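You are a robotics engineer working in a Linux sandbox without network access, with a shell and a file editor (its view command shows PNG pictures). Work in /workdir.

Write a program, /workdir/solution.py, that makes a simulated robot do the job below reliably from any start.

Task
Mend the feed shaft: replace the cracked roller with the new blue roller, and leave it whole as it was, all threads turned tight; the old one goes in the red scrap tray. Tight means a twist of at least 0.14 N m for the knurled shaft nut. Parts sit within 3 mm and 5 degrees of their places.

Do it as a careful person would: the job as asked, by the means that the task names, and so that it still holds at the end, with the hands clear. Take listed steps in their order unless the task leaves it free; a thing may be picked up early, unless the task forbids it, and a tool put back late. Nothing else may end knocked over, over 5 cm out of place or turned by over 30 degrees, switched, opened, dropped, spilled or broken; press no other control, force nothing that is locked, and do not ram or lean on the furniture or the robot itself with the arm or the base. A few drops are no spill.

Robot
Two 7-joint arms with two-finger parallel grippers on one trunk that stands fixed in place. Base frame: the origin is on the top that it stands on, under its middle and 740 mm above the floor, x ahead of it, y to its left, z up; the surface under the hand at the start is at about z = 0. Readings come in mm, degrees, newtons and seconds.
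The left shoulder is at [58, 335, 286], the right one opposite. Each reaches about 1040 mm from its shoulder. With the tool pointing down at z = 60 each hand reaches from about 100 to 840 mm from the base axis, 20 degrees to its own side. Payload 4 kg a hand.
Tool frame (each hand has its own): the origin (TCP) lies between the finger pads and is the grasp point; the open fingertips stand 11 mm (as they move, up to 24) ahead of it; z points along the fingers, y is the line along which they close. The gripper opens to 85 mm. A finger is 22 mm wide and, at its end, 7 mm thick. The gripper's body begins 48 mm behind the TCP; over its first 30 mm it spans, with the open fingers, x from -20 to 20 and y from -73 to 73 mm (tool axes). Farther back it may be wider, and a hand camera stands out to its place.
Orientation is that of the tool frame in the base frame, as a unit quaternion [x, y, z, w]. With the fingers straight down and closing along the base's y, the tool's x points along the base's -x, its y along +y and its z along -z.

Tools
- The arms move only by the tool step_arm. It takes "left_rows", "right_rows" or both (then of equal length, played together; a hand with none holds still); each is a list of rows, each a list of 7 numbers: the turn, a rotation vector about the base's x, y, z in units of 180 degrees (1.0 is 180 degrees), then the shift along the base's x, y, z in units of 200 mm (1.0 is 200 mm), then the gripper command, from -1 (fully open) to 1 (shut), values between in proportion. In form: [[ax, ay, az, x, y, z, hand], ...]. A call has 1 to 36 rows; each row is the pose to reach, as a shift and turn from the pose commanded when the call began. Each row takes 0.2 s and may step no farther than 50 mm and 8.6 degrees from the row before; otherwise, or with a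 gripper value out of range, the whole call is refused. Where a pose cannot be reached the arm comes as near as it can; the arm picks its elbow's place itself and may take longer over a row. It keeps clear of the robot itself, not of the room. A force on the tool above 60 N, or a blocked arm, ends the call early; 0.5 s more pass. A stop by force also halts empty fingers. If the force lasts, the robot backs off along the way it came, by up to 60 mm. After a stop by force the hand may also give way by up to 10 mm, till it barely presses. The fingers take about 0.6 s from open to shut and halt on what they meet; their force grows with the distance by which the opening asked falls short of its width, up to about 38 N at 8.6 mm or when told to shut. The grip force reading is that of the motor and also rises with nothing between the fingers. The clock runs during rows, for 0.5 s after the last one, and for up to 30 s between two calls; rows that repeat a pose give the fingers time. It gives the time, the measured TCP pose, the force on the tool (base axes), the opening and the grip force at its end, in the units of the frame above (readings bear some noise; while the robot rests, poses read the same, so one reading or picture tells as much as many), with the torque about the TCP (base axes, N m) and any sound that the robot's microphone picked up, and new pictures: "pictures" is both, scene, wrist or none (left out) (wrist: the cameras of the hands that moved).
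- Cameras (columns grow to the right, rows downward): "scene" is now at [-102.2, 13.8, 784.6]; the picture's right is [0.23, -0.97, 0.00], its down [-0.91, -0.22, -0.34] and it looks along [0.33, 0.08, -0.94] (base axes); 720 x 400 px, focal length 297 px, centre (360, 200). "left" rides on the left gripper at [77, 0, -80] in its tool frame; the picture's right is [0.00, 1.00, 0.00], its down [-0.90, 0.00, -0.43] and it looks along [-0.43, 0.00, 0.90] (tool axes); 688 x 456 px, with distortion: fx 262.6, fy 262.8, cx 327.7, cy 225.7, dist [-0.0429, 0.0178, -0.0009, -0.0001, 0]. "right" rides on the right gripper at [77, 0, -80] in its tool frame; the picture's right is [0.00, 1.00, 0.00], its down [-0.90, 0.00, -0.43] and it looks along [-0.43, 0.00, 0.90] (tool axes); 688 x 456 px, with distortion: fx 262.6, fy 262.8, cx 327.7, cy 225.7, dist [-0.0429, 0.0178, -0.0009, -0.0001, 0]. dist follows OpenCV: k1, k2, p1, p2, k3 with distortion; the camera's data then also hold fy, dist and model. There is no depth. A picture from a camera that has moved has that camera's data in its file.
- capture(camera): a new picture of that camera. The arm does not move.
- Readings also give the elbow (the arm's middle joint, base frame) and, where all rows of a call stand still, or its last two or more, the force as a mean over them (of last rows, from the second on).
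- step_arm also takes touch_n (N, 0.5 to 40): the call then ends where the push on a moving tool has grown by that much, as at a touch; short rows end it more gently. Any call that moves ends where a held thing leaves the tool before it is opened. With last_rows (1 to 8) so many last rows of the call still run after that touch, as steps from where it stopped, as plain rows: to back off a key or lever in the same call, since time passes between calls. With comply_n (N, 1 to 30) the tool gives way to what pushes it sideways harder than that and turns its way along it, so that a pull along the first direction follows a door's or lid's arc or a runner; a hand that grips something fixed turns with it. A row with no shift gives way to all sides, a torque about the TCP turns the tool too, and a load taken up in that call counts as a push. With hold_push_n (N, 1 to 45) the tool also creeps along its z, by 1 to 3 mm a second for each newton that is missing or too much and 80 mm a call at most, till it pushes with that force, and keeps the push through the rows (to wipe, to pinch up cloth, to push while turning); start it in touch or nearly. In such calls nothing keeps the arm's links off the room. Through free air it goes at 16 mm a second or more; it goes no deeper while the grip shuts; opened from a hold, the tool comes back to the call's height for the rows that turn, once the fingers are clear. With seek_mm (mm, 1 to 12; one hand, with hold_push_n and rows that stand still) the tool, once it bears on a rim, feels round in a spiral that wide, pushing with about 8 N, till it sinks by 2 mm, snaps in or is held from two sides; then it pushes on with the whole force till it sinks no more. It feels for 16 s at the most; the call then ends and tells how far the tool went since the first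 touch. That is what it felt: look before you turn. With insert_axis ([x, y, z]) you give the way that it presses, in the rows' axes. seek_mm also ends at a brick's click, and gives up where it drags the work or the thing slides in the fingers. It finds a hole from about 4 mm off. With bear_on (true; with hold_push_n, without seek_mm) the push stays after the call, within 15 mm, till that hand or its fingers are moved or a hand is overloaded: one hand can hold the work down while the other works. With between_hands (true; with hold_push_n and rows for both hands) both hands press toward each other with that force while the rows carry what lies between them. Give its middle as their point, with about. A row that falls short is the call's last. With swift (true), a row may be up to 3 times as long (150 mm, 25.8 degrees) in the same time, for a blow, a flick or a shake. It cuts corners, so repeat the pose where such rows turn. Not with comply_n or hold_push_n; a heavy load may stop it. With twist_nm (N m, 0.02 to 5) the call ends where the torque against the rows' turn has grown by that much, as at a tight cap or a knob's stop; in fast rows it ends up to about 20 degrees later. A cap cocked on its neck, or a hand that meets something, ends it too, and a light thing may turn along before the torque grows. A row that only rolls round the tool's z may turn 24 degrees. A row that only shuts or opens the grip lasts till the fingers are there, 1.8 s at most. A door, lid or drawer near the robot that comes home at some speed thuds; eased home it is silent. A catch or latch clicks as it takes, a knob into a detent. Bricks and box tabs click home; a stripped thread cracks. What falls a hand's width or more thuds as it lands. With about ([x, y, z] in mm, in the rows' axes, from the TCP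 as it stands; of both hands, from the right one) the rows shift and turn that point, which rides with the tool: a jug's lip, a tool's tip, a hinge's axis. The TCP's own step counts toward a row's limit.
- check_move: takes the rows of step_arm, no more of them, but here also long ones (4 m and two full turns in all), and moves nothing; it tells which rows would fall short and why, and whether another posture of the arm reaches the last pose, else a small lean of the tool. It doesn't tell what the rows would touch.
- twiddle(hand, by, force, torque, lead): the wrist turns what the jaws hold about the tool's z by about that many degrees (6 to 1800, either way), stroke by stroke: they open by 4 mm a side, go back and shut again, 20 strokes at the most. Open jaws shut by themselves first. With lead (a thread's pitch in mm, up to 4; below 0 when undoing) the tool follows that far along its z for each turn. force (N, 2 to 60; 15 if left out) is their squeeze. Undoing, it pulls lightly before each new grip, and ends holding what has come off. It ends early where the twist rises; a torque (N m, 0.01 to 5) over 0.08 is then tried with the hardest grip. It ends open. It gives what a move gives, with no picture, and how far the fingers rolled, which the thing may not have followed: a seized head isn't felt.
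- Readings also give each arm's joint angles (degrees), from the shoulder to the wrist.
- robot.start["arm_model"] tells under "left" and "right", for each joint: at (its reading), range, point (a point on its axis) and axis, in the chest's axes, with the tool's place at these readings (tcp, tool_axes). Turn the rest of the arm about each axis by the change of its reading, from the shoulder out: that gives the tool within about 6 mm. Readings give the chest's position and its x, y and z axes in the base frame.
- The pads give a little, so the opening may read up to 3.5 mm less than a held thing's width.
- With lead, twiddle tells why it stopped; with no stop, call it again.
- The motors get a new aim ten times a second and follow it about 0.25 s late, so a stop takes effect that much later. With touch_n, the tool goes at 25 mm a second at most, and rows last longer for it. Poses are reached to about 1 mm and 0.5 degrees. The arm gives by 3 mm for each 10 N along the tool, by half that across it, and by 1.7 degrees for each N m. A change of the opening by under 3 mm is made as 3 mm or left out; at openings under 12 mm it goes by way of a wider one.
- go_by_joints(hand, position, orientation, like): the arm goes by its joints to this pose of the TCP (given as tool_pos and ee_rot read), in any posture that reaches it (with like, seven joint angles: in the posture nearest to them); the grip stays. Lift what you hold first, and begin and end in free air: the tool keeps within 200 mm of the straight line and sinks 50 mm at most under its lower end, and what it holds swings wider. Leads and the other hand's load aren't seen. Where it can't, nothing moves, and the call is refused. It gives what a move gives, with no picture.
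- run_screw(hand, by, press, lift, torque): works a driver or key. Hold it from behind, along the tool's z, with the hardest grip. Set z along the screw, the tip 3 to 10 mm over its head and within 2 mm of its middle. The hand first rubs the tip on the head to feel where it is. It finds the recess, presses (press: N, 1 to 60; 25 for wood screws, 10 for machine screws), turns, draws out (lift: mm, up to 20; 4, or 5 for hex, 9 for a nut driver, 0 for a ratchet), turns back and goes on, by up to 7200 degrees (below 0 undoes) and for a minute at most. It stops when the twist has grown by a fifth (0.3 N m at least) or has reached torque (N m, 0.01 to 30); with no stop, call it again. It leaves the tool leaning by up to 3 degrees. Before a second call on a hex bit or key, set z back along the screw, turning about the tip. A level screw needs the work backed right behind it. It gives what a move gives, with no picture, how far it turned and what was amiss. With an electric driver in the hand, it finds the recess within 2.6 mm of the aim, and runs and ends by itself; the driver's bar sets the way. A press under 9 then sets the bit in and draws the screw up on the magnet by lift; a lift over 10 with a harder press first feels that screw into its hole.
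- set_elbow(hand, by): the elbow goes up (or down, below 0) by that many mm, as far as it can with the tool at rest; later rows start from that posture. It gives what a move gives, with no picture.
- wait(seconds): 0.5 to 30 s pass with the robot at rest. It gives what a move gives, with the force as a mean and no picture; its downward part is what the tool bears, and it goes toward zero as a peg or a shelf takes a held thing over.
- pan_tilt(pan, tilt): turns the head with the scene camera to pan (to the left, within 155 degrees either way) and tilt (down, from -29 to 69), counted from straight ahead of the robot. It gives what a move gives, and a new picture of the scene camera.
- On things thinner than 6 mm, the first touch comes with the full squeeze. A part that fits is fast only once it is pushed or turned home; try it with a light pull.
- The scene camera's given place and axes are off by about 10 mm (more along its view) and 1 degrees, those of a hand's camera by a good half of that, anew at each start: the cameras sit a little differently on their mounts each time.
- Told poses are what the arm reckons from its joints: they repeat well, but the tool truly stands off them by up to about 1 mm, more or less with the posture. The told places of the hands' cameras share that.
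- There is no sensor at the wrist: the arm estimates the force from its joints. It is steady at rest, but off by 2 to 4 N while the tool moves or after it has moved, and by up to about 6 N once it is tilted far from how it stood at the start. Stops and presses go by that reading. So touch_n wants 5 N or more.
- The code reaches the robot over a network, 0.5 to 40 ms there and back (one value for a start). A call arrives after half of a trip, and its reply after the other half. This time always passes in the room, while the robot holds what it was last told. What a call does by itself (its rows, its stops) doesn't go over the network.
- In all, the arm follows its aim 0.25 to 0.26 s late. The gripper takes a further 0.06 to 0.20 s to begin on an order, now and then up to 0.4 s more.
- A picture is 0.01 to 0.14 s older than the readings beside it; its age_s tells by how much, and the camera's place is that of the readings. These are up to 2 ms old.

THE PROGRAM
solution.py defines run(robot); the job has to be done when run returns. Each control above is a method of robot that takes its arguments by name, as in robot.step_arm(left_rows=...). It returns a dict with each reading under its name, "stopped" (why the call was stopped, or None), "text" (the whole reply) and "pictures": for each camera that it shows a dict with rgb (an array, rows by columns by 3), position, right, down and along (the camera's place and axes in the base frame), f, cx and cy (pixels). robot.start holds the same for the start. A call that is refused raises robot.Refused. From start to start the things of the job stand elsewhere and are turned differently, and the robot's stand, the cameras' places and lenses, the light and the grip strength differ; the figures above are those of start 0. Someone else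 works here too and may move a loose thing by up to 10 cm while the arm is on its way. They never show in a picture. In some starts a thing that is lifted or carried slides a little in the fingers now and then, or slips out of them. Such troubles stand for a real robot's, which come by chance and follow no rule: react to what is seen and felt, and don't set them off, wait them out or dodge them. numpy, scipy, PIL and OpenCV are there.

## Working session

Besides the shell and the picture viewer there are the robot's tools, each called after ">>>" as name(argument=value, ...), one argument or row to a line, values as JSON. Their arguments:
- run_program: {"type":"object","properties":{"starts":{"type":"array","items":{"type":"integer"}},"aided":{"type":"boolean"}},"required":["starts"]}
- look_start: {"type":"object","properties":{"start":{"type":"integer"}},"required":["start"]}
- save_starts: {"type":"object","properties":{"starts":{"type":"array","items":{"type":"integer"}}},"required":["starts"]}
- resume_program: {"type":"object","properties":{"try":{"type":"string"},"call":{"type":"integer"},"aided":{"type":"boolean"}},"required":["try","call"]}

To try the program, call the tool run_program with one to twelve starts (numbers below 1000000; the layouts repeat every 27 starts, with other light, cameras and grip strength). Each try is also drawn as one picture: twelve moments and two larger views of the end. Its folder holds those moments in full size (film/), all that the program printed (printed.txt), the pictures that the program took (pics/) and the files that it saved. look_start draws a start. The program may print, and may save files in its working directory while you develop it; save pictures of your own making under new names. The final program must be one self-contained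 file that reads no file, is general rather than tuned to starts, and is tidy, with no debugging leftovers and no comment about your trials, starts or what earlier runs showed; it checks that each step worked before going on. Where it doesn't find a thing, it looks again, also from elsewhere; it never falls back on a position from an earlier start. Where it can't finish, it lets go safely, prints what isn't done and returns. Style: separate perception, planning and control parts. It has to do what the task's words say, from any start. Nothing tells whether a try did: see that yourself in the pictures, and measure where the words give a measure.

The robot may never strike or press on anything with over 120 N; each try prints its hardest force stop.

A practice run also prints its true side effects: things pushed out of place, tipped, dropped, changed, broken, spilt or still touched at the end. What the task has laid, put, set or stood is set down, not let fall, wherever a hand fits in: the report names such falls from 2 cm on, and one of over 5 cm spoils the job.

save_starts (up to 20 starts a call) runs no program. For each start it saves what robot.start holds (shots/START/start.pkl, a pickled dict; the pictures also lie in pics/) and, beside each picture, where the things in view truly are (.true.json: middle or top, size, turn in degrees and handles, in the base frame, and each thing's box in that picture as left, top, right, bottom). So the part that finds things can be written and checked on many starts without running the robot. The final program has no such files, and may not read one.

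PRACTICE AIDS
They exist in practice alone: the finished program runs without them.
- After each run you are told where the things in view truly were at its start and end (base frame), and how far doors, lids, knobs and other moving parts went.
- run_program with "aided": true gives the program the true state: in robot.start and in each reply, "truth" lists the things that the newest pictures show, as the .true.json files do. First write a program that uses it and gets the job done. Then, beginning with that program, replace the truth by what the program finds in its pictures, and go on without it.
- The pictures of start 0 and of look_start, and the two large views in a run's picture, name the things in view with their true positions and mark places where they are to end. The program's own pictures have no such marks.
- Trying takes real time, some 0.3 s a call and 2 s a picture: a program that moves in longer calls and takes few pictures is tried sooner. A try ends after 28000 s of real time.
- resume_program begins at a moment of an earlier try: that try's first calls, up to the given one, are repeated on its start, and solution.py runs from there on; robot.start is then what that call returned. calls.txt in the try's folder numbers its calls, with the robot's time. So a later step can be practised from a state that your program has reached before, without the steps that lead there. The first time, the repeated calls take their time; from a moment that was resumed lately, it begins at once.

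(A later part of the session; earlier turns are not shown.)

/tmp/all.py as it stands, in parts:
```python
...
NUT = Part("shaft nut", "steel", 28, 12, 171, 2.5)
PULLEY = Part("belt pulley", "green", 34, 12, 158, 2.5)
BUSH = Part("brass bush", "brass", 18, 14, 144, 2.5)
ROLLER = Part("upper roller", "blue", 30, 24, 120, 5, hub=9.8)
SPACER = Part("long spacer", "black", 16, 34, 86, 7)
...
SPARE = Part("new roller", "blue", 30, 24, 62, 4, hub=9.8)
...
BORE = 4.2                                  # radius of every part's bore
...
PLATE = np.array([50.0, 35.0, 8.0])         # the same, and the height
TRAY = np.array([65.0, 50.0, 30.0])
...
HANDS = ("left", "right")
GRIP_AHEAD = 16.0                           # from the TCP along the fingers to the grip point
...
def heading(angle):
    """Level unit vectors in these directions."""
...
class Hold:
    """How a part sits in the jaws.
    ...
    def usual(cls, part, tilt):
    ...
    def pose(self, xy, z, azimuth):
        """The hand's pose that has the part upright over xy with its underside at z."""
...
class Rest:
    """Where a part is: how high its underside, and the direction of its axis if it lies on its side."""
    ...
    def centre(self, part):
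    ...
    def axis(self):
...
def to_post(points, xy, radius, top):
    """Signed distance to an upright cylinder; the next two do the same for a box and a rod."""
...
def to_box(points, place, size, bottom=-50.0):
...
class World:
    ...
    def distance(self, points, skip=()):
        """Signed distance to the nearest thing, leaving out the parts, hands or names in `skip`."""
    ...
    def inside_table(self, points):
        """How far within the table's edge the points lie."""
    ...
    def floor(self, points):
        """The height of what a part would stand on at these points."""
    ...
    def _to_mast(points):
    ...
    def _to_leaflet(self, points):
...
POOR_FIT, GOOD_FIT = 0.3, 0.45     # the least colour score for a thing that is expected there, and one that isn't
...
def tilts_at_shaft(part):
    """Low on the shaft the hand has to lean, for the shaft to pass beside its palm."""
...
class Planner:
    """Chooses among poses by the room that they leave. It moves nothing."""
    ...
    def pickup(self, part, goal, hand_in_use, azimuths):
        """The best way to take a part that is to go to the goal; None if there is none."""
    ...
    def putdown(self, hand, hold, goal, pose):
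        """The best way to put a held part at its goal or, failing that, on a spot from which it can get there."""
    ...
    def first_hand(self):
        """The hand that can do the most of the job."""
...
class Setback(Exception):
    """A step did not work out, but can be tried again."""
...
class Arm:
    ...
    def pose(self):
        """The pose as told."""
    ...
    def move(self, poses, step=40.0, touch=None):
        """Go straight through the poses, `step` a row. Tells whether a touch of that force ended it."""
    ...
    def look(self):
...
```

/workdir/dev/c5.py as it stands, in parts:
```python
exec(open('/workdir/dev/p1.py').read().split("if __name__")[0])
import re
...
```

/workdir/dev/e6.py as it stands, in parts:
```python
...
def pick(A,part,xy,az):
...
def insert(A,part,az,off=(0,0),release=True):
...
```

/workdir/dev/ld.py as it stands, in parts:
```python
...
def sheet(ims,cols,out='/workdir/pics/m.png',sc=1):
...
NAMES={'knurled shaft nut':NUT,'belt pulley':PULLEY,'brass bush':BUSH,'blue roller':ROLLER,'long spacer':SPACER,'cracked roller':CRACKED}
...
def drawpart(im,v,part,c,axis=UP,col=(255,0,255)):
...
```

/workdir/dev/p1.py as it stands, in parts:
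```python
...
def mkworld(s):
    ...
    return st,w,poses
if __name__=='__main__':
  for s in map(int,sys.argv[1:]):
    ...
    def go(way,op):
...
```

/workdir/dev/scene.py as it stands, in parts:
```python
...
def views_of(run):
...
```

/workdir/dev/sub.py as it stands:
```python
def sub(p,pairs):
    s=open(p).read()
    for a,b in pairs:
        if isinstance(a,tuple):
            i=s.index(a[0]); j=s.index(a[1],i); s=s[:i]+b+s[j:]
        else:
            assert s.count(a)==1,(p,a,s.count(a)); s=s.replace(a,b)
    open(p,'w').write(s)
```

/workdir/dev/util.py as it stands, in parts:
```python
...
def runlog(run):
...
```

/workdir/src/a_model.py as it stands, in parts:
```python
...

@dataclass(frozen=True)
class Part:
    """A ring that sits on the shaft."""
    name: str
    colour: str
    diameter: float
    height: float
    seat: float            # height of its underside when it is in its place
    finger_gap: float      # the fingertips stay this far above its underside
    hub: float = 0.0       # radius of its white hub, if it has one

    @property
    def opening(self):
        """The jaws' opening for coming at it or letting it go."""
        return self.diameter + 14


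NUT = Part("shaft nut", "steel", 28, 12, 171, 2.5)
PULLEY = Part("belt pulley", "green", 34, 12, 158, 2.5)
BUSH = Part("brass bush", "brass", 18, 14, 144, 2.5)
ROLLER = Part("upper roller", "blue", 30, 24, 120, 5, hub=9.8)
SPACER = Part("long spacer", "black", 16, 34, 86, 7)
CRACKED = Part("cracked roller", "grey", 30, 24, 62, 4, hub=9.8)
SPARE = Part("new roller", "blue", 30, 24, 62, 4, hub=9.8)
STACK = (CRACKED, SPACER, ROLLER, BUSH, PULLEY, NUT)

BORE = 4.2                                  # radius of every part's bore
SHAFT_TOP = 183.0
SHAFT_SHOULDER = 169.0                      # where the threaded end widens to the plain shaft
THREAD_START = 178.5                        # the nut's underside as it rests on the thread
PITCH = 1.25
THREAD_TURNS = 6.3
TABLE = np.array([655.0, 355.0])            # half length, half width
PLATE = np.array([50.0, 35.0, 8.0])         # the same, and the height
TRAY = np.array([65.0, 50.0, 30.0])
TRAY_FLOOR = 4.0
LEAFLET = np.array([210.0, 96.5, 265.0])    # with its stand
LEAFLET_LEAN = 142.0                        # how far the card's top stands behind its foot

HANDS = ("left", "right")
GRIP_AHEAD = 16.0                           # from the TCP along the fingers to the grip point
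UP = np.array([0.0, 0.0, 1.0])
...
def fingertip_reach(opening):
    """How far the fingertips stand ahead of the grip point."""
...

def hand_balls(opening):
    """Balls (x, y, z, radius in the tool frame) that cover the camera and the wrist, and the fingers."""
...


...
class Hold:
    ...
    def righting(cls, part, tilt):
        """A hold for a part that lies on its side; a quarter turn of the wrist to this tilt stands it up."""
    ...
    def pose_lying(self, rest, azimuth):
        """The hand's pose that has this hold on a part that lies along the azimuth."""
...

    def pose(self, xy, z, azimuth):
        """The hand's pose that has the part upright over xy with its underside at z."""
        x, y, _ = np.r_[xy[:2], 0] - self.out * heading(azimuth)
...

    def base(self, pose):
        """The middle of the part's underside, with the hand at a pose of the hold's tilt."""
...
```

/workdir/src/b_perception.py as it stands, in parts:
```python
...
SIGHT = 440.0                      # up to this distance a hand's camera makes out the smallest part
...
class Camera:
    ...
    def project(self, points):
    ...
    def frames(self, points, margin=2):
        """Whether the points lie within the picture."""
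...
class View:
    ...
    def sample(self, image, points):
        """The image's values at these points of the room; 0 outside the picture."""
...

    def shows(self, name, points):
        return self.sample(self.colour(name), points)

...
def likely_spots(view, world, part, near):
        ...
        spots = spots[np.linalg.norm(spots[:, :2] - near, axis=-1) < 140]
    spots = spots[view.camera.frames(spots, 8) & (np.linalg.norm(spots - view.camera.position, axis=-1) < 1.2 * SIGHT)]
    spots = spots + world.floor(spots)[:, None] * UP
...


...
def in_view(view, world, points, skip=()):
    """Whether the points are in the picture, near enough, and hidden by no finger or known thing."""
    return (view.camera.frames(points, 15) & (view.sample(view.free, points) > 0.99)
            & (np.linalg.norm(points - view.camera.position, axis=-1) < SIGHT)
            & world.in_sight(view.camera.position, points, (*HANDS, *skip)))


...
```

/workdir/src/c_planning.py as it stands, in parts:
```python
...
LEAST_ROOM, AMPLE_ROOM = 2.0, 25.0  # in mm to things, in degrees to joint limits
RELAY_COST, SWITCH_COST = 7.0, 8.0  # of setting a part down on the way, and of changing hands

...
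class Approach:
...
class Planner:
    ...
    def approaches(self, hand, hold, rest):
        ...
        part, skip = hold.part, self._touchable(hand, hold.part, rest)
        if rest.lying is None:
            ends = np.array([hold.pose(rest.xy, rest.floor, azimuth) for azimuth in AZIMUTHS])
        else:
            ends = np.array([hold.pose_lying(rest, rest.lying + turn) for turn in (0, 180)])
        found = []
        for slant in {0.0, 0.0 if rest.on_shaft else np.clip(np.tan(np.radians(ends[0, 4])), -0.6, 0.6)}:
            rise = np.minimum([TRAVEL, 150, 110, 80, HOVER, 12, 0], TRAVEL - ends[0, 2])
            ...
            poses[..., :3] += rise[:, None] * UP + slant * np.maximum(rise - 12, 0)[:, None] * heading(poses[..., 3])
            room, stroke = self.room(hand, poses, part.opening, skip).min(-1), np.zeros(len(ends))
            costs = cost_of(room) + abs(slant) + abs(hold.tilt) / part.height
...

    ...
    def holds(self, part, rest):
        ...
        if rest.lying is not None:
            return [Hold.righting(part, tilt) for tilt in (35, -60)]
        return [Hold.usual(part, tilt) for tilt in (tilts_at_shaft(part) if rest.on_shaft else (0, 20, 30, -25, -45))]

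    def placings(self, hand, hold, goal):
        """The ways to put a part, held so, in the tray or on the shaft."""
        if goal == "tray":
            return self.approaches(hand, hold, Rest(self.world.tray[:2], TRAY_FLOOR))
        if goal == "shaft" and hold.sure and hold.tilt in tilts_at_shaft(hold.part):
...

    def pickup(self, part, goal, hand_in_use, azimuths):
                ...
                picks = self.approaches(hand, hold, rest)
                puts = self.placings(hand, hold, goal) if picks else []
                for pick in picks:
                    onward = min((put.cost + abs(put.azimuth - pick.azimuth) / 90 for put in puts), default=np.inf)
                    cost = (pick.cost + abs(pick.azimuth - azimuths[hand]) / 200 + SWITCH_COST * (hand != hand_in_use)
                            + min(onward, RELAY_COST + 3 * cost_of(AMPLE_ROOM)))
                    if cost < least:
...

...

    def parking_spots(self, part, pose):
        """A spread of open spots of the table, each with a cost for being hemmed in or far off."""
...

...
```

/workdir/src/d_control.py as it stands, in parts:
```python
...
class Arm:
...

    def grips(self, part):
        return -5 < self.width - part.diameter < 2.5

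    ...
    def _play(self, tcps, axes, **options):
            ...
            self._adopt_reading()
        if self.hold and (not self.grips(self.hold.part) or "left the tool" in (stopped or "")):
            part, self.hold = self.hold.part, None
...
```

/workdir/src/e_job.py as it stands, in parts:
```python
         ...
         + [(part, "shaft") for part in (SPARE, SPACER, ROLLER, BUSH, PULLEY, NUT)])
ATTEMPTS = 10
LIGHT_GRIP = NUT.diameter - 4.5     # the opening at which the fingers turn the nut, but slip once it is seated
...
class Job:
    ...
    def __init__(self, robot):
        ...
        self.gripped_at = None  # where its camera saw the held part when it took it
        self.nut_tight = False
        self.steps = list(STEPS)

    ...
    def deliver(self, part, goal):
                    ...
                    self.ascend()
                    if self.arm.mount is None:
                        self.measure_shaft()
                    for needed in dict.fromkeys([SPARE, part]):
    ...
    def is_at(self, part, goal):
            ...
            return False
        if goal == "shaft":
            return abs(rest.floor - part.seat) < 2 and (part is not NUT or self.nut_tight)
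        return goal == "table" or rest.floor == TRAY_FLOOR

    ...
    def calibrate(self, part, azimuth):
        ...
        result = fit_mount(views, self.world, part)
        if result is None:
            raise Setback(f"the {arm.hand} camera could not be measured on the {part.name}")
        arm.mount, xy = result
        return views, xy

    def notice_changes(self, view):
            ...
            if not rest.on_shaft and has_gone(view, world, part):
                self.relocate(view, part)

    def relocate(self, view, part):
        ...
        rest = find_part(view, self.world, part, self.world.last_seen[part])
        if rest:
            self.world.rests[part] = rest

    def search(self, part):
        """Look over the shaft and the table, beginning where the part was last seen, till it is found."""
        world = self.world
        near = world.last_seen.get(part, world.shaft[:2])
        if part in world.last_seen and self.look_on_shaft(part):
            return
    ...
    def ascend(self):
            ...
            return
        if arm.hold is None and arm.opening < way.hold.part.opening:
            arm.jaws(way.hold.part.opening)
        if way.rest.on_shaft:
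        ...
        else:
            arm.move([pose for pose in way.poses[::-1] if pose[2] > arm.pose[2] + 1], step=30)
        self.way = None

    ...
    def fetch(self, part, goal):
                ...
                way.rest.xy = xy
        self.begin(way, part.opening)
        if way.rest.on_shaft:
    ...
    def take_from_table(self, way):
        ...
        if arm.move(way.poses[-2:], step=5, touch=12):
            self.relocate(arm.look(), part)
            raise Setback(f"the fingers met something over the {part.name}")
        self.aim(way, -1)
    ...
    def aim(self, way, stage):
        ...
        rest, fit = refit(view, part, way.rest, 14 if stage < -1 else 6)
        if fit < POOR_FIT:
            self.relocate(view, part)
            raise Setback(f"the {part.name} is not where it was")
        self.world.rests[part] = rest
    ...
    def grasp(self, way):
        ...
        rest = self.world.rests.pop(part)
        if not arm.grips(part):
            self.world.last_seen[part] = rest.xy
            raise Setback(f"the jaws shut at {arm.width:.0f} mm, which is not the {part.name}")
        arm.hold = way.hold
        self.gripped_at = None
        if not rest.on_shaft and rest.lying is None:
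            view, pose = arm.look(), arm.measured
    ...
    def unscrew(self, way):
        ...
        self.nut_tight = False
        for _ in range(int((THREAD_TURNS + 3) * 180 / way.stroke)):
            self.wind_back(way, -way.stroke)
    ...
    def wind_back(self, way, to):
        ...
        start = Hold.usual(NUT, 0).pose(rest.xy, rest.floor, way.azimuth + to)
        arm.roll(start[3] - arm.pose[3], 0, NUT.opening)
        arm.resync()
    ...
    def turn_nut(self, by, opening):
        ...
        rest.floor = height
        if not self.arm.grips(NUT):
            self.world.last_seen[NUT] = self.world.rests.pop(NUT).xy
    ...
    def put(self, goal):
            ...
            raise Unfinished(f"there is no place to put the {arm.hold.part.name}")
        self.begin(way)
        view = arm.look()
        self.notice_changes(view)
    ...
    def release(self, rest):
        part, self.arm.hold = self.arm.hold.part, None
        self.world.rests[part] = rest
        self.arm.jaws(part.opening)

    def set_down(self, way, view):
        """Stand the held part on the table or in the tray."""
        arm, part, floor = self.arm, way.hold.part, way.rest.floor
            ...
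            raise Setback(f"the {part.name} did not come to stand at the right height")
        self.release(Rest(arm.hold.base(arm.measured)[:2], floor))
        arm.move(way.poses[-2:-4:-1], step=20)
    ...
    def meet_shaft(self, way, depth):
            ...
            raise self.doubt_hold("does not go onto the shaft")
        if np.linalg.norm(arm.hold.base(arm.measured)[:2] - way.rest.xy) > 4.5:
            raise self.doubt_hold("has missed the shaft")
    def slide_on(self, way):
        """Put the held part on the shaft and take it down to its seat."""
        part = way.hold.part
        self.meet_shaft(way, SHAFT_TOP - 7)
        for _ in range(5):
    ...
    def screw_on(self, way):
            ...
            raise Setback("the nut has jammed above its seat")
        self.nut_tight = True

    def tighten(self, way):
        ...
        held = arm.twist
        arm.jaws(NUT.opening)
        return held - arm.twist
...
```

```bash
cd /workdir && cat > dev/held2.py <<'E'
# anomalies of the held part's place in the hand (aided runs)
exec(open('/workdir/dev/ld.py').read())
for run in sys.argv[1:]:
    L=util.runlog(run); ref=None; cnt=0
    for n,e in L.items():
        r=e['reply']
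        if e['call']!='step_arm' or 'truth' not in r: continue
        h='left' if 'left_rows' in e['kw'] else 'right'; R=Rotation.from_quat(r[h+'_ee_rot']).as_matrix(); g=np.array(r[h+'_tool_pos'])+GRIP_AHEAD*R[:,2]
        shut=e['kw'][h+'_rows'][-1][6]>0.99
        if not shut or 'turn_nut' in e['stack']: ref=None; continue
        T=[t for t in r['truth'] if t['name'] in NAMES and np.linalg.norm(np.array(t['centre'])-g)<22]
        if not T: continue
        t=min(T,key=lambda t:np.linalg.norm(np.array(t['centre'])-g)) if ref is None else ([x for x in T if x['name']==ref[0]] or [None])[0]
        if t is None: continue
        d=(np.array(t['centre'])-g)@R
        if ref is None: ref=[t['name'],d,t['tilt'],r['t']]; cnt+=1
        elif np.abs(d-ref[1]).max()>2.2 or abs(t['tilt']-ref[2])>3:
            print(run[-3:],n,t['name'],f"+{r['t']-ref[3]:.1f}s z{g[2]:.0f}",'/'.join(s for s in e['stack'][-5:] if s not in('wrapped','_play')),(d-ref[1]).round(1),'tilt',ref[2],t['tilt']); ref[1],ref[2]=d,t['tilt']
    print(run[-3:],'holds',cnt)
E
python3 dev/held2.py runs/012_start* runs/009_start86
```

```text
109 205 blue roller +8.9s z197 meet_shaft/lower/shift/move [-0.2 -0.  -0.1] tilt 0 5
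109 206 blue roller +22.2s z191 meet_shaft/seek [ 2.7 -0.1 -1.9] tilt 5 30
109 289 blue roller +17.4s z197 meet_shaft/seek [-0.1 -0.3 -0.5] tilt 0 8
109 296 blue roller +32.4s z204 deliver/ascend/shift/move [-0.4  0.8 -0.2] tilt 8 4
109 328 blue roller +25.6s z198 meet_shaft/seek [ 0.1 -0.6 -0. ] tilt 0 6
109 335 blue roller +49.2s z200 meet_shaft/shift/move [-0.   0.8 -0.2] tilt 6 10
109 375 blue roller +21.6s z183 slide_on/lower/shift/move [ 1.   0.2 -0.4] tilt 0 7
109 380 blue roller +33.4s z183 slide_on/lower/shift/move [-0.1  0.3  0.1] tilt 7 11
109 384 blue roller +44.6s z206 give_up/ascend/shift/move [-0.4 -0.9  0.3] tilt 11 2
109 holds 13
110 holds 11
111 holds 14
112 holds 14
114 holds 16
115 holds 12
116 holds 15
117 holds 14
118 holds 8
119 205 blue roller +12.5s z78 slide_on/lower/shift/move [-0.2  0.3 -0. ] tilt 0 4
119 holds 14
120 holds 9
127 holds 14
t86 85 belt pulley +5.2s z229 begin/travel/move [ 0.8 -0.5 -3.4] tilt 0 0
t86 holds 45
```

```bash
cd /workdir && python3 - <<'E'
import sys; sys.path.insert(0,'dev')
from sub import sub
sub('src/e_job.py',[
('''            arm.move([pose for pose in way.poses[::-1] if pose[2] > arm.pose[2] + 1], step=30)
''','''            above = way.poses[way.poses[:, 2] > arm.pose[2] + 1]
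            self.way = replace(way, poses=above[:-1])       # should the arm be blocked, it cuts the corner next time
            arm.move(above[::-1], step=30)
'''),
('''        if fit < POOR_FIT:
            self.relocate(view, part)
            raise Setback(f"the {part.name} is not where it was")''','''        if fit < POOR_FIT:
            self.look_again(part)
            raise Setback(f"the {part.name} is not where it was")'''),
('''            self.relocate(arm.look(), part)
            raise Setback(f"the fingers met''','''            self.look_again(part)
            raise Setback(f"the fingers met'''),
('''                self.relocate(view, part)
                raise Setback(f"the {part.name} does not stand''','''                self.look_again(part)
                raise Setback(f"the {part.name} does not stand'''),
('''    def search(self, part):''','''    def look_again(self, part):
        """Give a part that may be moving the time to come to rest, and find it anew."""
        self.robot.wait(seconds=1.5)
        self.relocate(self.arm.look(), part)

    def search(self, part):'''),
("way.rest.xy) > 4.5:","way.rest.xy) > (way.hold.part.diameter / 2 + BORE) / 2:"),
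])
E
cat > dev/p2.py <<'E'
exec(open('/workdir/dev/p1.py').read().split("if __name__")[0])
rng=np.random.default_rng(0); mode=sys.argv[1]; bad=[]; n=0
for s in map(int,sys.argv[2:]):
    st,w,poses=mkworld(s); P=Planner(w); hand=P.first_hand()
    for h in HANDS: w.arms[h]=(w.linkages[h].shoulder+[0,0,420],w.linkages[h].shoulder+[0,0,900],np.eye(3))
    for part in (NUT,PULLEY,BUSH,ROLLER,SPACER):
        del w.rests[part]; w.rests[part]=P.putdown(hand,Hold.usual(part,tilts_at_shaft(part)[0]),'table',np.r_[w.shaft[:2],229,0,0]).rest
    for k in range(30):
        part=[NUT,PULLEY,BUSH,ROLLER,SPACER,SPARE][rng.integers(6)] if mode=='move' else [BUSH,ROLLER,SPACER,SPACER,SPARE,PULLEY,NUT][rng.integers(5)]
        old=w.rests.pop(part)
        while True:
            xy=old.xy+rng.uniform(40,100)*heading(rng.uniform(0,360))[:2] if mode=='move' else w.shaft[:2]+rng.uniform(50,260)*heading(rng.uniform(0,360))[:2]
            p=np.r_[xy,6]; gap=w.distance(p,HANDS)-part.diameter/2
            if gap>(8 if mode=='move' else 1) and w.inside_table(p)>15 and w.floor(p[None])[0]==0: break
        w.rests[part]=Rest(xy,0.,None if mode=='move' else rng.uniform(0,180)); n+=1
        if P.pickup(part,'shaft',hand,{h:0 for h in HANDS}) is None:
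            near={'mast':w._to_mast(p),'leaf':w._to_leaflet(p),'plate':to_box(p,w.shaft,PLATE),'tray':to_box(p,w.tray,TRAY),'base':min(to_post(p,l.shoulder,48,290) for l in w.linkages.values()),'part':min(np.linalg.norm(r.xy-xy)-q.diameter/2 for q,r in w.rests.items() if q is not part)}
            bad.append(1); print(s,part.name,xy.round(),{k:round(float(v)) for k,v in near.items() if v<70})
        w.rests[part]=old
print(len(bad),'of',n)
E
nproc; time (python3 dev/p2.py move 0 1 2 4 6 8 11 18 > /tmp/a.txt & python3 dev/p2.py lie 0 1 2 4 6 8 11 18 > /tmp/b.txt; wait); cat /tmp/a.txt; cat /tmp/b.txt
```

```text
2
1 long spacer [116. 377.] {'base': 25}
1 of 240
0 new roller [-45.  72.] {'mast': 37}
0 long spacer [243. 308.] {}
0 brass bush [ 51. 180.] {'plate': 62, 'part': 17}
0 long spacer [115.  60.] {'plate': 15, 'part': 61}
0 upper roller [  50. -108.] {}
0 long spacer [ 92. 276.] {'base': 15}
0 long spacer [ 57. 203.] {'plate': 63, 'part': 28}
0 long spacer [81. 59.] {'mast': 52, 'plate': 42}
0 new roller [ 73. 152.] {'plate': 41, 'part': 67}
0 upper roller [98. 28.] {'mast': 54, 'plate': 52}
0 brass bush [231. 113.] {'plate': 44, 'part': 20}
0 new roller [ -2. 184.] {}
0 long spacer [228.  62.] {'plate': 42, 'part': 11}
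0 upper roller [133. 201.] {'plate': 25, 'part': 46}
0 new roller [-53.  45.] {'mast': 22}
0 long spacer [30. 86.] {'mast': 43}
1 brass bush [236.  66.] {'part': 12}
1 new roller [282. 246.] {'leaf': 38, 'part': 56}
1 long spacer [221. 128.] {'plate': 21, 'part': 49}
1 long spacer [ 93. 385.] {'base': 16}
1 new roller [ 66. 423.] {'base': 45}
1 long spacer [128. 107.] {'plate': 32, 'part': 29}
1 long spacer [33. 83.] {'mast': 42, 'part': 37}
1 brass bush [291. 237.] {'leaf': 29, 'part': 51}
1 upper roller [297. 108.] {'leaf': 44, 'part': 33}
1 brass bush [ 23. 179.] {'part': 30}
1 upper roller [226. 348.] {'part': 53}
1 brass bush [ 36. 257.] {'base': 29, 'part': 53}
1 upper roller [-32. 290.] {'base': 52}
1 long spacer [116. 376.] {'base': 24}
1 long spacer [116. 230.] {'plate': 23, 'base': 67, 'part': 43}
1 long spacer [ 35. 251.] {'base': 35, 'part': 48}
2 long spacer [240. 223.] {'plate': 65, 'part': 33}
2 long spacer [-12. 192.] {}
2 long spacer [143. 313.] {'base': 37}
2 brass bush [303.  24.] {'leaf': 70, 'part': 21}
2 upper roller [337. 138.] {'leaf': 63, 'part': 45}
2 upper roller [ 59. -45.] {'mast': 26, 'tray': 57}
2 brass bush [225.  24.] {'plate': 40, 'tray': 22, 'part': 25}
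2 long spacer [175. 264.] {'part': 21}
2 brass bush [112. 136.] {'plate': 36, 'part': 55}
2 long spacer [281. -51.] {'tray': 39, 'part': 67}
2 upper roller [ 129. -132.] {'tray': 34}
2 long spacer [ 21. -60.] {'mast': 15}
2 long spacer [78. 24.] {'mast': 33, 'tray': 52, 'part': 34}
4 upper roller [-43. 117.] {}
4 new roller [  9. 166.] {}
4 brass bush [46. 85.] {'mast': 48}
4 brass bush [226. 204.] {'plate': 37, 'part': 47}
4 brass bush [48. 85.] {'mast': 49}
4 upper roller [78. 48.] {'mast': 44, 'plate': 66}
4 long spacer [119. 258.] {'plate': 68, 'base': 45, 'part': 42}
4 new roller [-17. 126.] {}
4 long spacer [265. 276.] {'part': 37}
4 long spacer [135.  27.] {'plate': 63, 'part': 28}
4 long spacer [146.  35.] {'plate': 57, 'part': 19}
4 new roller [101.  63.] {'plate': 38}
6 upper roller [ 69. -11.] {'mast': 21, 'plate': 46}
6 new roller [185. 119.] {'plate': 34, 'part': 33}
6 brass bush [148.   5.] {'plate': 31, 'part': 24}
6 long spacer [149. 230.] {'part': 19}
6 new roller [ 17. -76.] {'mast': 30}
6 new roller [ 40. 126.] {'plate': 40, 'part': 51}
6 brass bush [ 51. 117.] {'plate': 30, 'part': 60}
6 new roller [142. 281.] {'base': 47, 'part': 42}
6 upper roller [ 17. -97.] {'mast': 50}
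6 new roller [217.  43.] {'plate': 61, 'part': 35}
6 long spacer [123. 173.] {'plate': 38, 'part': 17}
6 upper roller [143. 229.] {'part': 39}
6 long spacer [119. 159.] {'plate': 24, 'part': 32}
6 new roller [-70. -56.] {'mast': 41}
6 long spacer [ 82. 166.] {'plate': 34, 'part': 26}
6 brass bush [131.  20.] {'plate': 14, 'part': 47}
6 long spacer [ 25. 170.] {'plate': 67, 'part': 22}
8 long spacer [-17. 108.] {'mast': 61, 'plate': 49}
8 new roller [52. 52.] {'mast': 26, 'plate': 51}
8 upper roller [137. 194.] {'plate': 33, 'part': 31}
8 upper roller [ 81. 233.] {'plate': 32, 'base': 51, 'part': 67}
8 new roller [-66. -33.] {'mast': 26}
8 upper roller [209. 137.] {'part': 22}
8 brass bush [144. 385.] {'base': 53}
8 new roller [222. 109.] {'leaf': 59, 'part': 44}
8 long spacer [196. -14.] {'leaf': 41}
8 new roller [101.  23.] {'mast': 56}
8 long spacer [86. 65.] {'mast': 60, 'plate': 36, 'part': 68}
8 long spacer [158. 172.] {'plate': 54, 'part': 15}
8 long spacer [112.  90.] {'plate': 15, 'part': 46}
8 new roller [82. 51.] {'mast': 49, 'plate': 50}
8 new roller [67. 73.] {'mast': 51, 'plate': 29, 'part': 64}
8 new roller [56. 34.] {'mast': 18, 'plate': 68}
8 new roller [  8. 387.] {'base': 30}
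8 long spacer [-24.  89.] {'mast': 44, 'plate': 58}
8 brass bush [-103.   40.] {'mast': 63}
8 new roller [ 17. 219.] {'plate': 23, 'part': 69}
8 long spacer [ 84. 397.] {'base': 23}
8 new roller [-80. 351.] {}
8 upper roller [ 99. 276.] {'base': 18}
11 new roller [347. -98.] {'leaf': 24}
11 long spacer [150.  19.] {'plate': 37, 'tray': 25}
11 brass bush [124. 218.] {'plate': 69, 'part': 16}
11 new roller [ 84. 170.] {'part': 30}
11 new roller [ 32. 181.] {'part': 69}
11 new roller [248.  62.] {'plate': 33, 'tray': 69, 'part': 38}
11 upper roller [118.  36.] {'plate': 33, 'tray': 60}
11 long spacer [102. -78.] {'tray': 30, 'part': 39}
11 new roller [27. 86.] {'mast': 42}
11 long spacer [253.  -3.] {'plate': 66, 'tray': 19, 'part': 33}
11 long spacer [147. 242.] {'part': 38}
11 upper roller [ 83. 151.] {'part': 47}
11 upper roller [66.  8.] {'mast': 19}
18 upper roller [135. -49.] {'leaf': 45, 'part': 48}
18 new roller [  94. -386.] {'base': 17}
18 long spacer [ 141. -336.] {'plate': 36, 'tray': 64, 'base': 34, 'part': 61}
18 upper roller [ 125. -326.] {'plate': 40, 'base': 18, 'part': 61}
18 upper roller [ 310. -444.] {'tray': 21}
18 long spacer [ 201. -375.] {'plate': 51, 'tray': 30}
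18 brass bush [ 123. -288.] {'plate': 16, 'base': 27, 'part': 40}
18 long spacer [ 240. -155.] {'part': 33}
18 brass bush [  31. -207.] {'part': 49}
18 new roller [ 235. -251.] {'plate': 21, 'tray': 43, 'part': 40}
18 brass bush [ -24. -155.] {}
18 brass bush [ 232. -216.] {'plate': 43, 'part': 12}
18 long spacer [ 137. -170.] {'plate': 46, 'part': 29}
18 long spacer [ 311. -231.] {'tray': 49, 'part': 10}
18 long spacer [ 179. -113.] {'part': 24}
18 new roller [151. -41.] {'leaf': 30, 'part': 62}
18 long spacer [ 182. -340.] {'plate': 13, 'tray': 24, 'part': 58}
127 of 240
real	0m35.985s
user	0m46.889s
sys	0m0.965s
```

```bash
cd /workdir && cat > dev/c6.py <<'E'
exec(open('/workdir/dev/scene.py').read())
ims=[]
for n,e,v,w in views_of('runs/012_start110'):
    if n in (244,253,249,226):
        im=v.pic['rgb'].copy(); cs,_=cv2.findContours((v.free<.5).astype(np.uint8),cv2.RETR_LIST,cv2.CHAIN_APPROX_NONE); cv2.drawContours(im,cs,-1,(0,255,0),1)
        for xy,l in (((504.1,-369),83),((262.7,-428.8),132)):
            r=Rest(np.array(xy),0,l); drawpart(im,v,SPACER,r.centre(SPACER),r.axis())
        ims.append(im)
sheet(ims,2,sc=1.2)
E
python3 dev/c6.py
```

```text
(no output)
```

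View /workdir/pics/m.png

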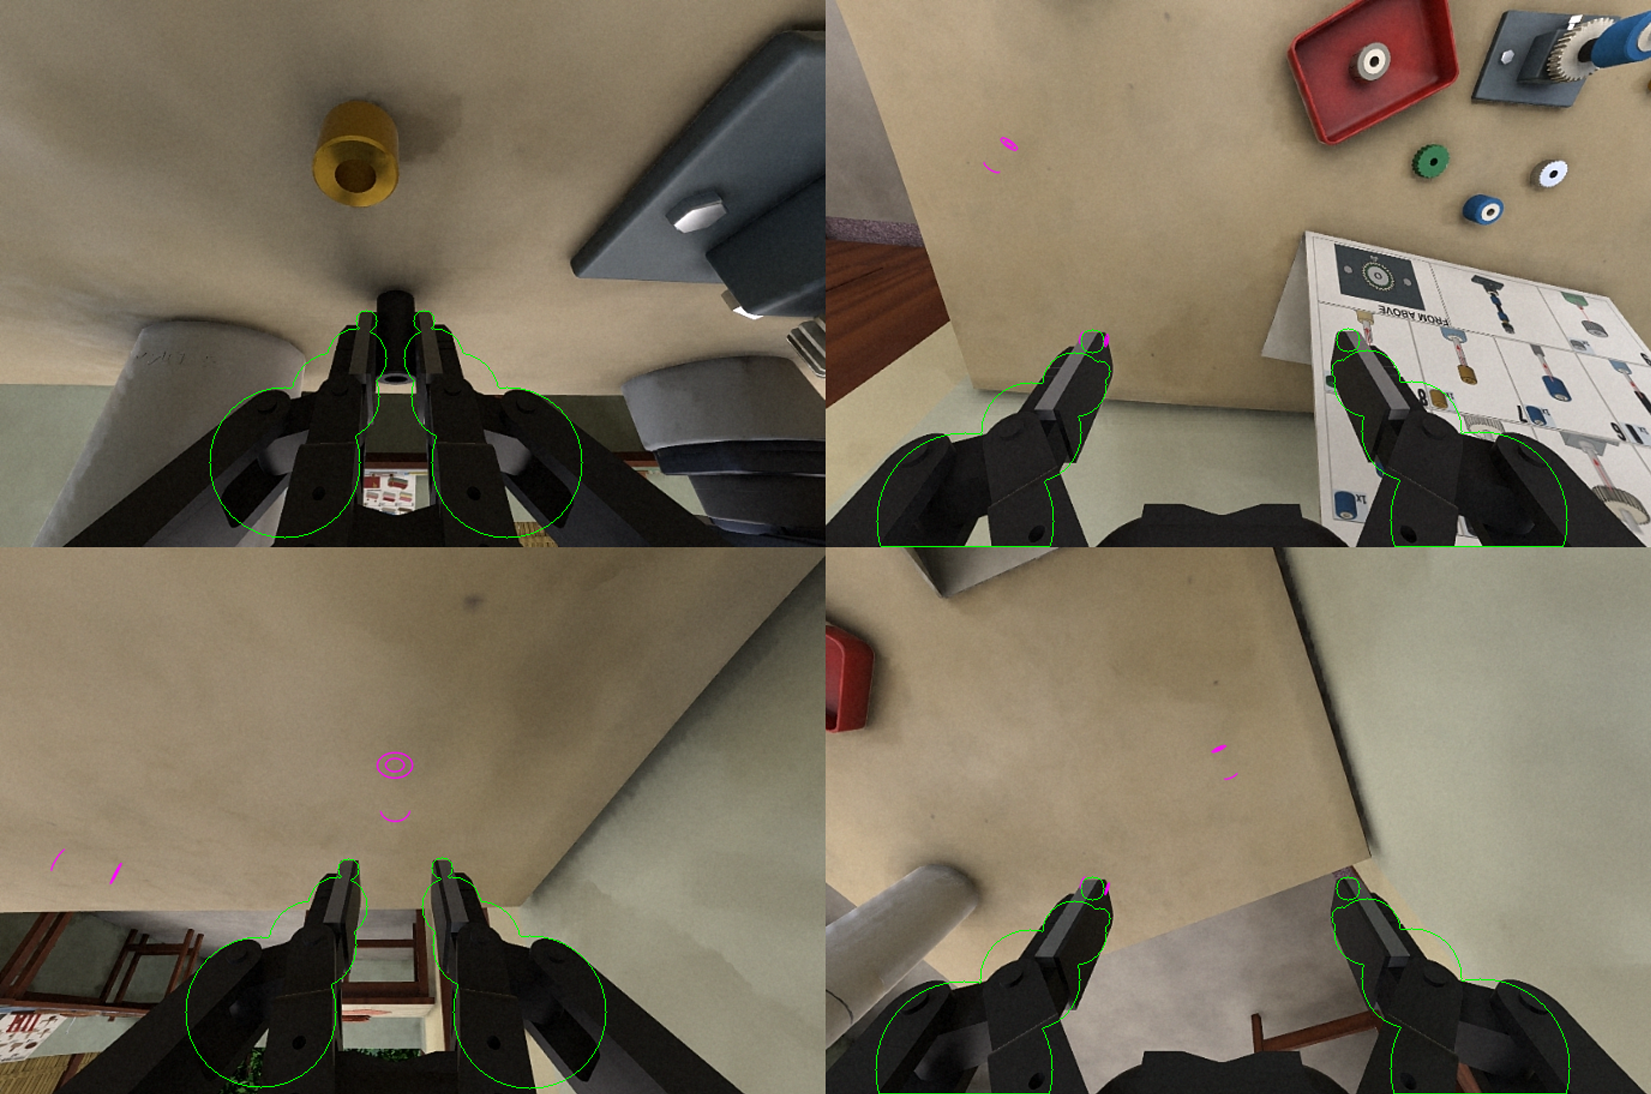

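```bash
cd /workdir && python3 - <<'E'
import sys; sys.path.insert(0,'dev')
from sub import sub
sub('src/a_model.py',[
('''

    @property
    def opening(self):
        """The jaws' opening for coming at it or letting it go."""
        return self.diameter + 14
''','\n'),
('def hand_balls(opening):','''def fingertip_depth(opening, tilt):
    """How far the fingertips' lowest corner is under the grip point."""
    return fingertip_reach(opening) * np.cos(np.radians(tilt)) + 11 * abs(np.sin(np.radians(tilt)))


def hand_balls(opening):'''),
(('@dataclass\nclass Hold:','    def pose(self, xy, z, azimuth):'),'''@dataclass
class Hold:
    """How a part sits in the jaws.

    When the tool has this tilt, the part is upright; or it lies level, with its axis `lying`
    degrees from the hand's azimuth. The middle of its underside is then `out` from the grip
    point toward the camera's side, and `below` under it. A hold that is not `sure` will do to
    set the part down, but not to meet the shaft.
    """
    part: Part
    tilt: float
    out: float
    below: float
    lying: Optional[float] = None
    sure: bool = True

    @classmethod
    def usual(cls, part, tilt):
        return cls(part, tilt, 0.0, part.finger_gap + fingertip_depth(part.diameter, tilt))

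    @classmethod
    def level(cls, part, tilt, lying):
        """A hold on a part that lies on its side: across it if `lying` is 0, by its ends if it is 90."""
        hold = cls(part, tilt, 0.0, 0.0, lying)
        hold.below = max(2.5 + fingertip_depth(hold.width, tilt), part.diameter / 2)
        if hold.can_right:
            hold.out = np.sign(tilt) * (part.height / 2 - cls.usual(part, hold.righted().tilt).below)
        return hold

    @property
    def width(self):
        return self.part.height if self.lying else self.part.diameter

    @property
    def opening(self):
        """The jaws' opening for coming at the part or letting it go."""
        return self.width + 14

    @property
    def can_right(self):
        """Whether a quarter turn of the wrist stands the lying part up, with the hand clear of the table."""
        return self.lying == 0 and abs(self.tilt) >= 30

    def righted(self):
        """The same hold after that quarter turn."""
        side, part = np.sign(self.tilt), self.part
        return Hold(part, self.tilt - 90 * side, side * (self.below - part.diameter / 2),
                    part.height / 2 - side * self.out, sure=False)

'''),
('''        """The hand's pose that has the part upright over xy with its underside at z."""''','''        """The hand's pose that has the part over xy with its underside at z."""'''),
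])
sub('src/b_perception.py',[
('''    def shows(self, name, points):''','''    def over_fingers(self, points, margin):
        """Whether the points show in the part of the picture that the hand itself never reaches into."""
        fingertips = np.argmin(self.free.min(1))
        return self.camera.frames(points, margin) & (self.camera.project(points)[..., 1] < fingertips - margin)

    def shows(self, name, points):'''),
('view.camera.frames(spots, 8) & (np','view.over_fingers(spots, 10) & (np'),
('''    return (view.camera.frames(points, 15) & (view.sample(view.free, points) > 0.99)
            & (np.linalg.norm(points - view.camera.position, axis=-1) < SIGHT)
''','''    return (view.over_fingers(points, 15) & (np.linalg.norm(points - view.camera.position, axis=-1) < SIGHT)
'''),
])
sub('src/c_planning.py',[
('''        if rest.lying is None:
            ends = np.array([hold.pose(rest.xy, rest.floor, azimuth) for azimuth in AZIMUTHS])
        else:
            ends = np.array([hold.pose_lying(rest, rest.lying + turn) for turn in (0, 180)])
''','''        azimuths = AZIMUTHS if rest.lying is None else rest.lying - hold.lying + np.array([0, 180])
        ends = np.array([hold.pose(rest.xy, rest.floor, azimuth) for azimuth in azimuths])
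'''),
('np.clip(np.tan(np.radians(ends[0, 4])), -0.6, 0.6)','np.clip(np.tan(np.radians(hold.tilt)), -0.6, 0.6)'),
('self.room(hand, poses, part.opening, skip)','self.room(hand, poses, hold.opening, skip)'),
('''        part = way.hold.part
        return self.room(way.hand, way.poses, part.opening, self._touchable(way.hand, part, way.rest)).min()''',
'''        return self.room(way.hand, way.poses, way.hold.opening, self._touchable(way.hand, way.hold.part, way.rest)).min()'''),
('''            return [Hold.righting(part, tilt) for tilt in (35, -60)]''','''            return [Hold.level(part, tilt, lying) for lying in (0, 90) for tilt in (0, 20, 30, 45, -25, -45, -55)]'''),
('''        if goal == "tray":
            return self''','''        if hold.lying is not None:
            return []
        if goal == "tray":
            return self'''),
('''                            + min(onward, RELAY_COST + 3 * cost_of(AMPLE_ROOM)))''',
'''                            + min(onward, RELAY_COST) + RELAY_COST * (hold.lying is not None and not hold.can_right))'''),
('RELAY_COST, SWITCH_COST = 7.0, 8.0  # of','RELAY_COST, SWITCH_COST = 18.0, 8.0     # of'),
(('        puts = self.placings(hand, hold, goal)\n        if puts:','    def parking_spots('),'''        if hold.lying is not None:
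            upright = self.putdown(hand, hold.righted(), goal, pose) if hold.can_right else None
            return upright or self._laying(hand, hold, pose)
        puts = self.placings(hand, hold, goal)
        if puts:
            return min(puts, key=lambda put: put.cost + abs(put.azimuth - pose[3]) / 90)
        part = hold.part
        final = [put for side in HANDS for tilt in tilts_at_shaft(part)
                 for put in self.placings(side, Hold.usual(part, tilt), "tray" if part is CRACKED else "shaft")]
        final = min(final, key=lambda put: put.cost + SWITCH_COST * (put.hand != hand), default=None)

        def onward(rest):
            picks = self.approaches(final.hand, final.hold, rest) if final else []
            return min((pick.cost + abs(pick.azimuth - final.azimuth) / 90 for pick in picks), default=100)

        return self._parking(hand, hold, pose, [None], onward)

    def _laying(self, hand, hold, pose):
        """The best way to lay a lying part down where it can be taken again and stood up."""
        holds = [Hold.level(hold.part, tilt, 0) for tilt in (30, -55)]

        def onward(rest):
            return min((pick.cost for again in holds for pick in self.approaches(hand, again, rest)), default=100)

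        return self._parking(hand, hold, pose, range(0, 180, 30), onward)

    def _parking(self, hand, hold, pose, lyings, onward):
        """The best way down to a spot of the table, counting the cost of getting onward from there."""
        best, least = None, np.inf
        for spot, spot_cost in self.parking_spots(hold.part, pose):
            for rest in (Rest(spot, lying=lying) for lying in lyings):
                puts = self.approaches(hand, hold, rest)
                rest_cost = spot_cost + onward(rest) if puts else np.inf
                for put in puts:
                    cost = rest_cost + put.cost + abs(put.azimuth - pose[3]) / 90
                    if cost < least:
                        best, least = put, cost
        return best

'''),
])
sub('src/d_control.py',[
('''    def grips(self, part):
        return -5 < self.width - part.diameter < 2.5''','''    def grips(self, width):
        return -5 < self.width - width < 2.5'''),
('not self.grips(self.hold.part)','not self.grips(self.hold.width)'),
])
sub('src/e_job.py',[
('ATTEMPTS = 10','ATTEMPTS = 15'),
('        self.nut_tight = False\n        self.steps','        self.settled = set()    # the parts that a hand has put where they are; the nut only once it is tight\n        self.steps'),
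('''                    if self.arm.mount is None:
                        self.measure_shaft()''','''                    if all(arm.mount is None for arm in self.arms.values()):
                        self.measure_shaft()'''),
('''        if goal == "shaft":
            return abs(rest.floor - part.seat) < 2 and (part is not NUT or self.nut_tight)
        return goal == "table" or rest.floor == TRAY_FLOOR''','''        return goal == "table" or (part in self.settled and (goal == "shaft" or rest.floor == TRAY_FLOOR))'''),
('''        if result is None:
            raise''','''        if result is None:
            if views and not rest.on_shaft:
                self.look_again(part)
            raise'''),
('''        if part in world.last_seen and self.look_on_shaft(part):''','''        self.robot.wait(seconds=2)
        if part in world.last_seen and self.look_on_shaft(part):'''),
('''            if rest:
                world.rests[part] = rest
                return
            weights[in_view(view, world, points)] *= 0.02
        raise Unfinished(f"the {part.name} was not found")
''','''            if rest and self.confirm(part, rest):
                return
            weights[in_view(view, world, points)] *= 0.02
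        raise Unfinished(f"the {part.name} was not found")

    def confirm(self, part, rest):
        """Take a closer look at what seems to be the part. Tells whether it is."""
        arm, world = self.arm, self.world
        world.rests[part] = rest
        for pose in self.planner.viewpoints(arm.hand, arm.camera_at, rest.centre(part) + 30 * UP, arm.pose[3], 1):
            self.travel(pose, 85)
            self.relocate(arm.look(), part)
        return part in world.rests
'''),
('''arm.opening < way.hold.part.opening:
            arm.jaws(way.hold.part.opening)''','''arm.opening < way.hold.opening:
            arm.jaws(way.hold.opening)'''),
('self.begin(way, part.opening)','self.begin(way, way.hold.opening)'),
('''        if not arm.grips(part):''','''        self.settled.discard(part)
        if not arm.grips(way.hold.width):'''),
('''        self.nut_tight = False
        for _ in range(int''','''        for _ in range(int'''),
('0, NUT.opening)','0, way.hold.opening)'),
('self.arm.grips(NUT)','self.arm.grips(NUT.diameter)'),
('''        self.begin(way)
        view = arm.look()''','''        arm.hold = way.hold
        self.begin(way)
        view = arm.look()'''),
('''        part, self.arm.hold = self.arm.hold.part, None
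        self.world.rests[part] = rest
        self.arm.jaws(part.opening)''','''        hold, self.arm.hold = self.arm.hold, None
        self.world.rests[hold.part] = rest
        self.settled.add(hold.part)
        self.arm.jaws(hold.opening)'''),
('"""Stand the held part on the table or in the tray."""','"""Set the held part down on the table or in the tray."""'),
('self.release(Rest(arm.hold.base(arm.measured)[:2], floor))','self.release(replace(way.rest, xy=arm.hold.base(arm.measured)[:2]))'),
('        self.nut_tight = True','        self.settled.add(NUT)'),
('arm.jaws(NUT.opening)','arm.jaws(way.hold.opening)'),
])
E
sed -i 's/part\.opening/way.hold.opening/' dev/p1.py; grep -n "opening" src/e_job.py | head -20; dev/build.sh dev/tail.py; time (python3 dev/p2.py lie 0 1 2 4 > /tmp/a.txt & python3 dev/p2.py lie 6 8 11 18 > /tmp/b.txt; wait); cat /tmp/a.txt; cat /tmp/b.txt
```

```text
10:LIGHT_GRIP = NUT.diameter - 4.5     # the opening at which the fingers turn the nut, but slip once it is seated
191:    def travel(self, pose, opening=None):
196:        if opening is not None:
197:            arm.opening = opening
198:        route = self.planner.route(arm.hand, arm.pose, pose, max(arm.opening, arm.width))
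216:    def begin(self, way, opening=None):
221:        self.travel(top, opening)
232:        if arm.hold is None and arm.opening < way.hold.opening:
233:            arm.jaws(way.hold.opening)
257:        self.begin(way, way.hold.opening)
295:        if arm.opening:
333:        arm.roll(start[3] - arm.pose[3], 0, way.hold.opening)
338:    def turn_nut(self, by, opening):
342:        self.arm.roll(by, height - rest.floor, opening)
391:        self.arm.jaws(hold.opening)
483:        arm.jaws(way.hold.opening)
1868 solution.py
0 long spacer [115.  60.] {'plate': 15, 'part': 61}
0 long spacer [ 92. 276.] {'base': 15}
0 upper roller [98. 28.] {'mast': 54, 'plate': 52}
0 upper roller [133. 201.] {'plate': 25, 'part': 46}
0 new roller [-53.  45.] {'mast': 22}
1 brass bush [236.  66.] {'part': 12}
1 upper roller [-32. 290.] {'base': 52}
2 long spacer [ 21. -60.] {'mast': 15}
2 long spacer [78. 24.] {'mast': 33, 'tray': 52, 'part': 34}
9 of 120
6 long spacer [82. 17.] {'mast': 35, 'plate': 15, 'part': 61}
6 long spacer [150. -10.] {'plate': 46, 'part': 13}
6 new roller [-86.   2.] {'mast': 38}
8 brass bush [-87. -21.] {'mast': 41}
8 long spacer [50. 86.] {'mast': 52, 'plate': 16, 'part': 53}
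11 brass bush [161.  39.] {'plate': 16, 'tray': 26, 'part': 53}
11 long spacer [143. -92.] {'tray': 18}
11 new roller [228.  13.] {'plate': 39, 'tray': 17, 'part': 55}
18 long spacer [ 121. -319.] {'plate': 38, 'base': 14, 'part': 58}
18 long spacer [  33. -278.] {'base': 11}
18 brass bush [ 318. -424.] {'tray': 11}
18 new roller [ 124. -362.] {'plate': 66, 'base': 23}
12 of 120
real	0m10.872s
user	0m21.131s
sys	0m0.331s
```

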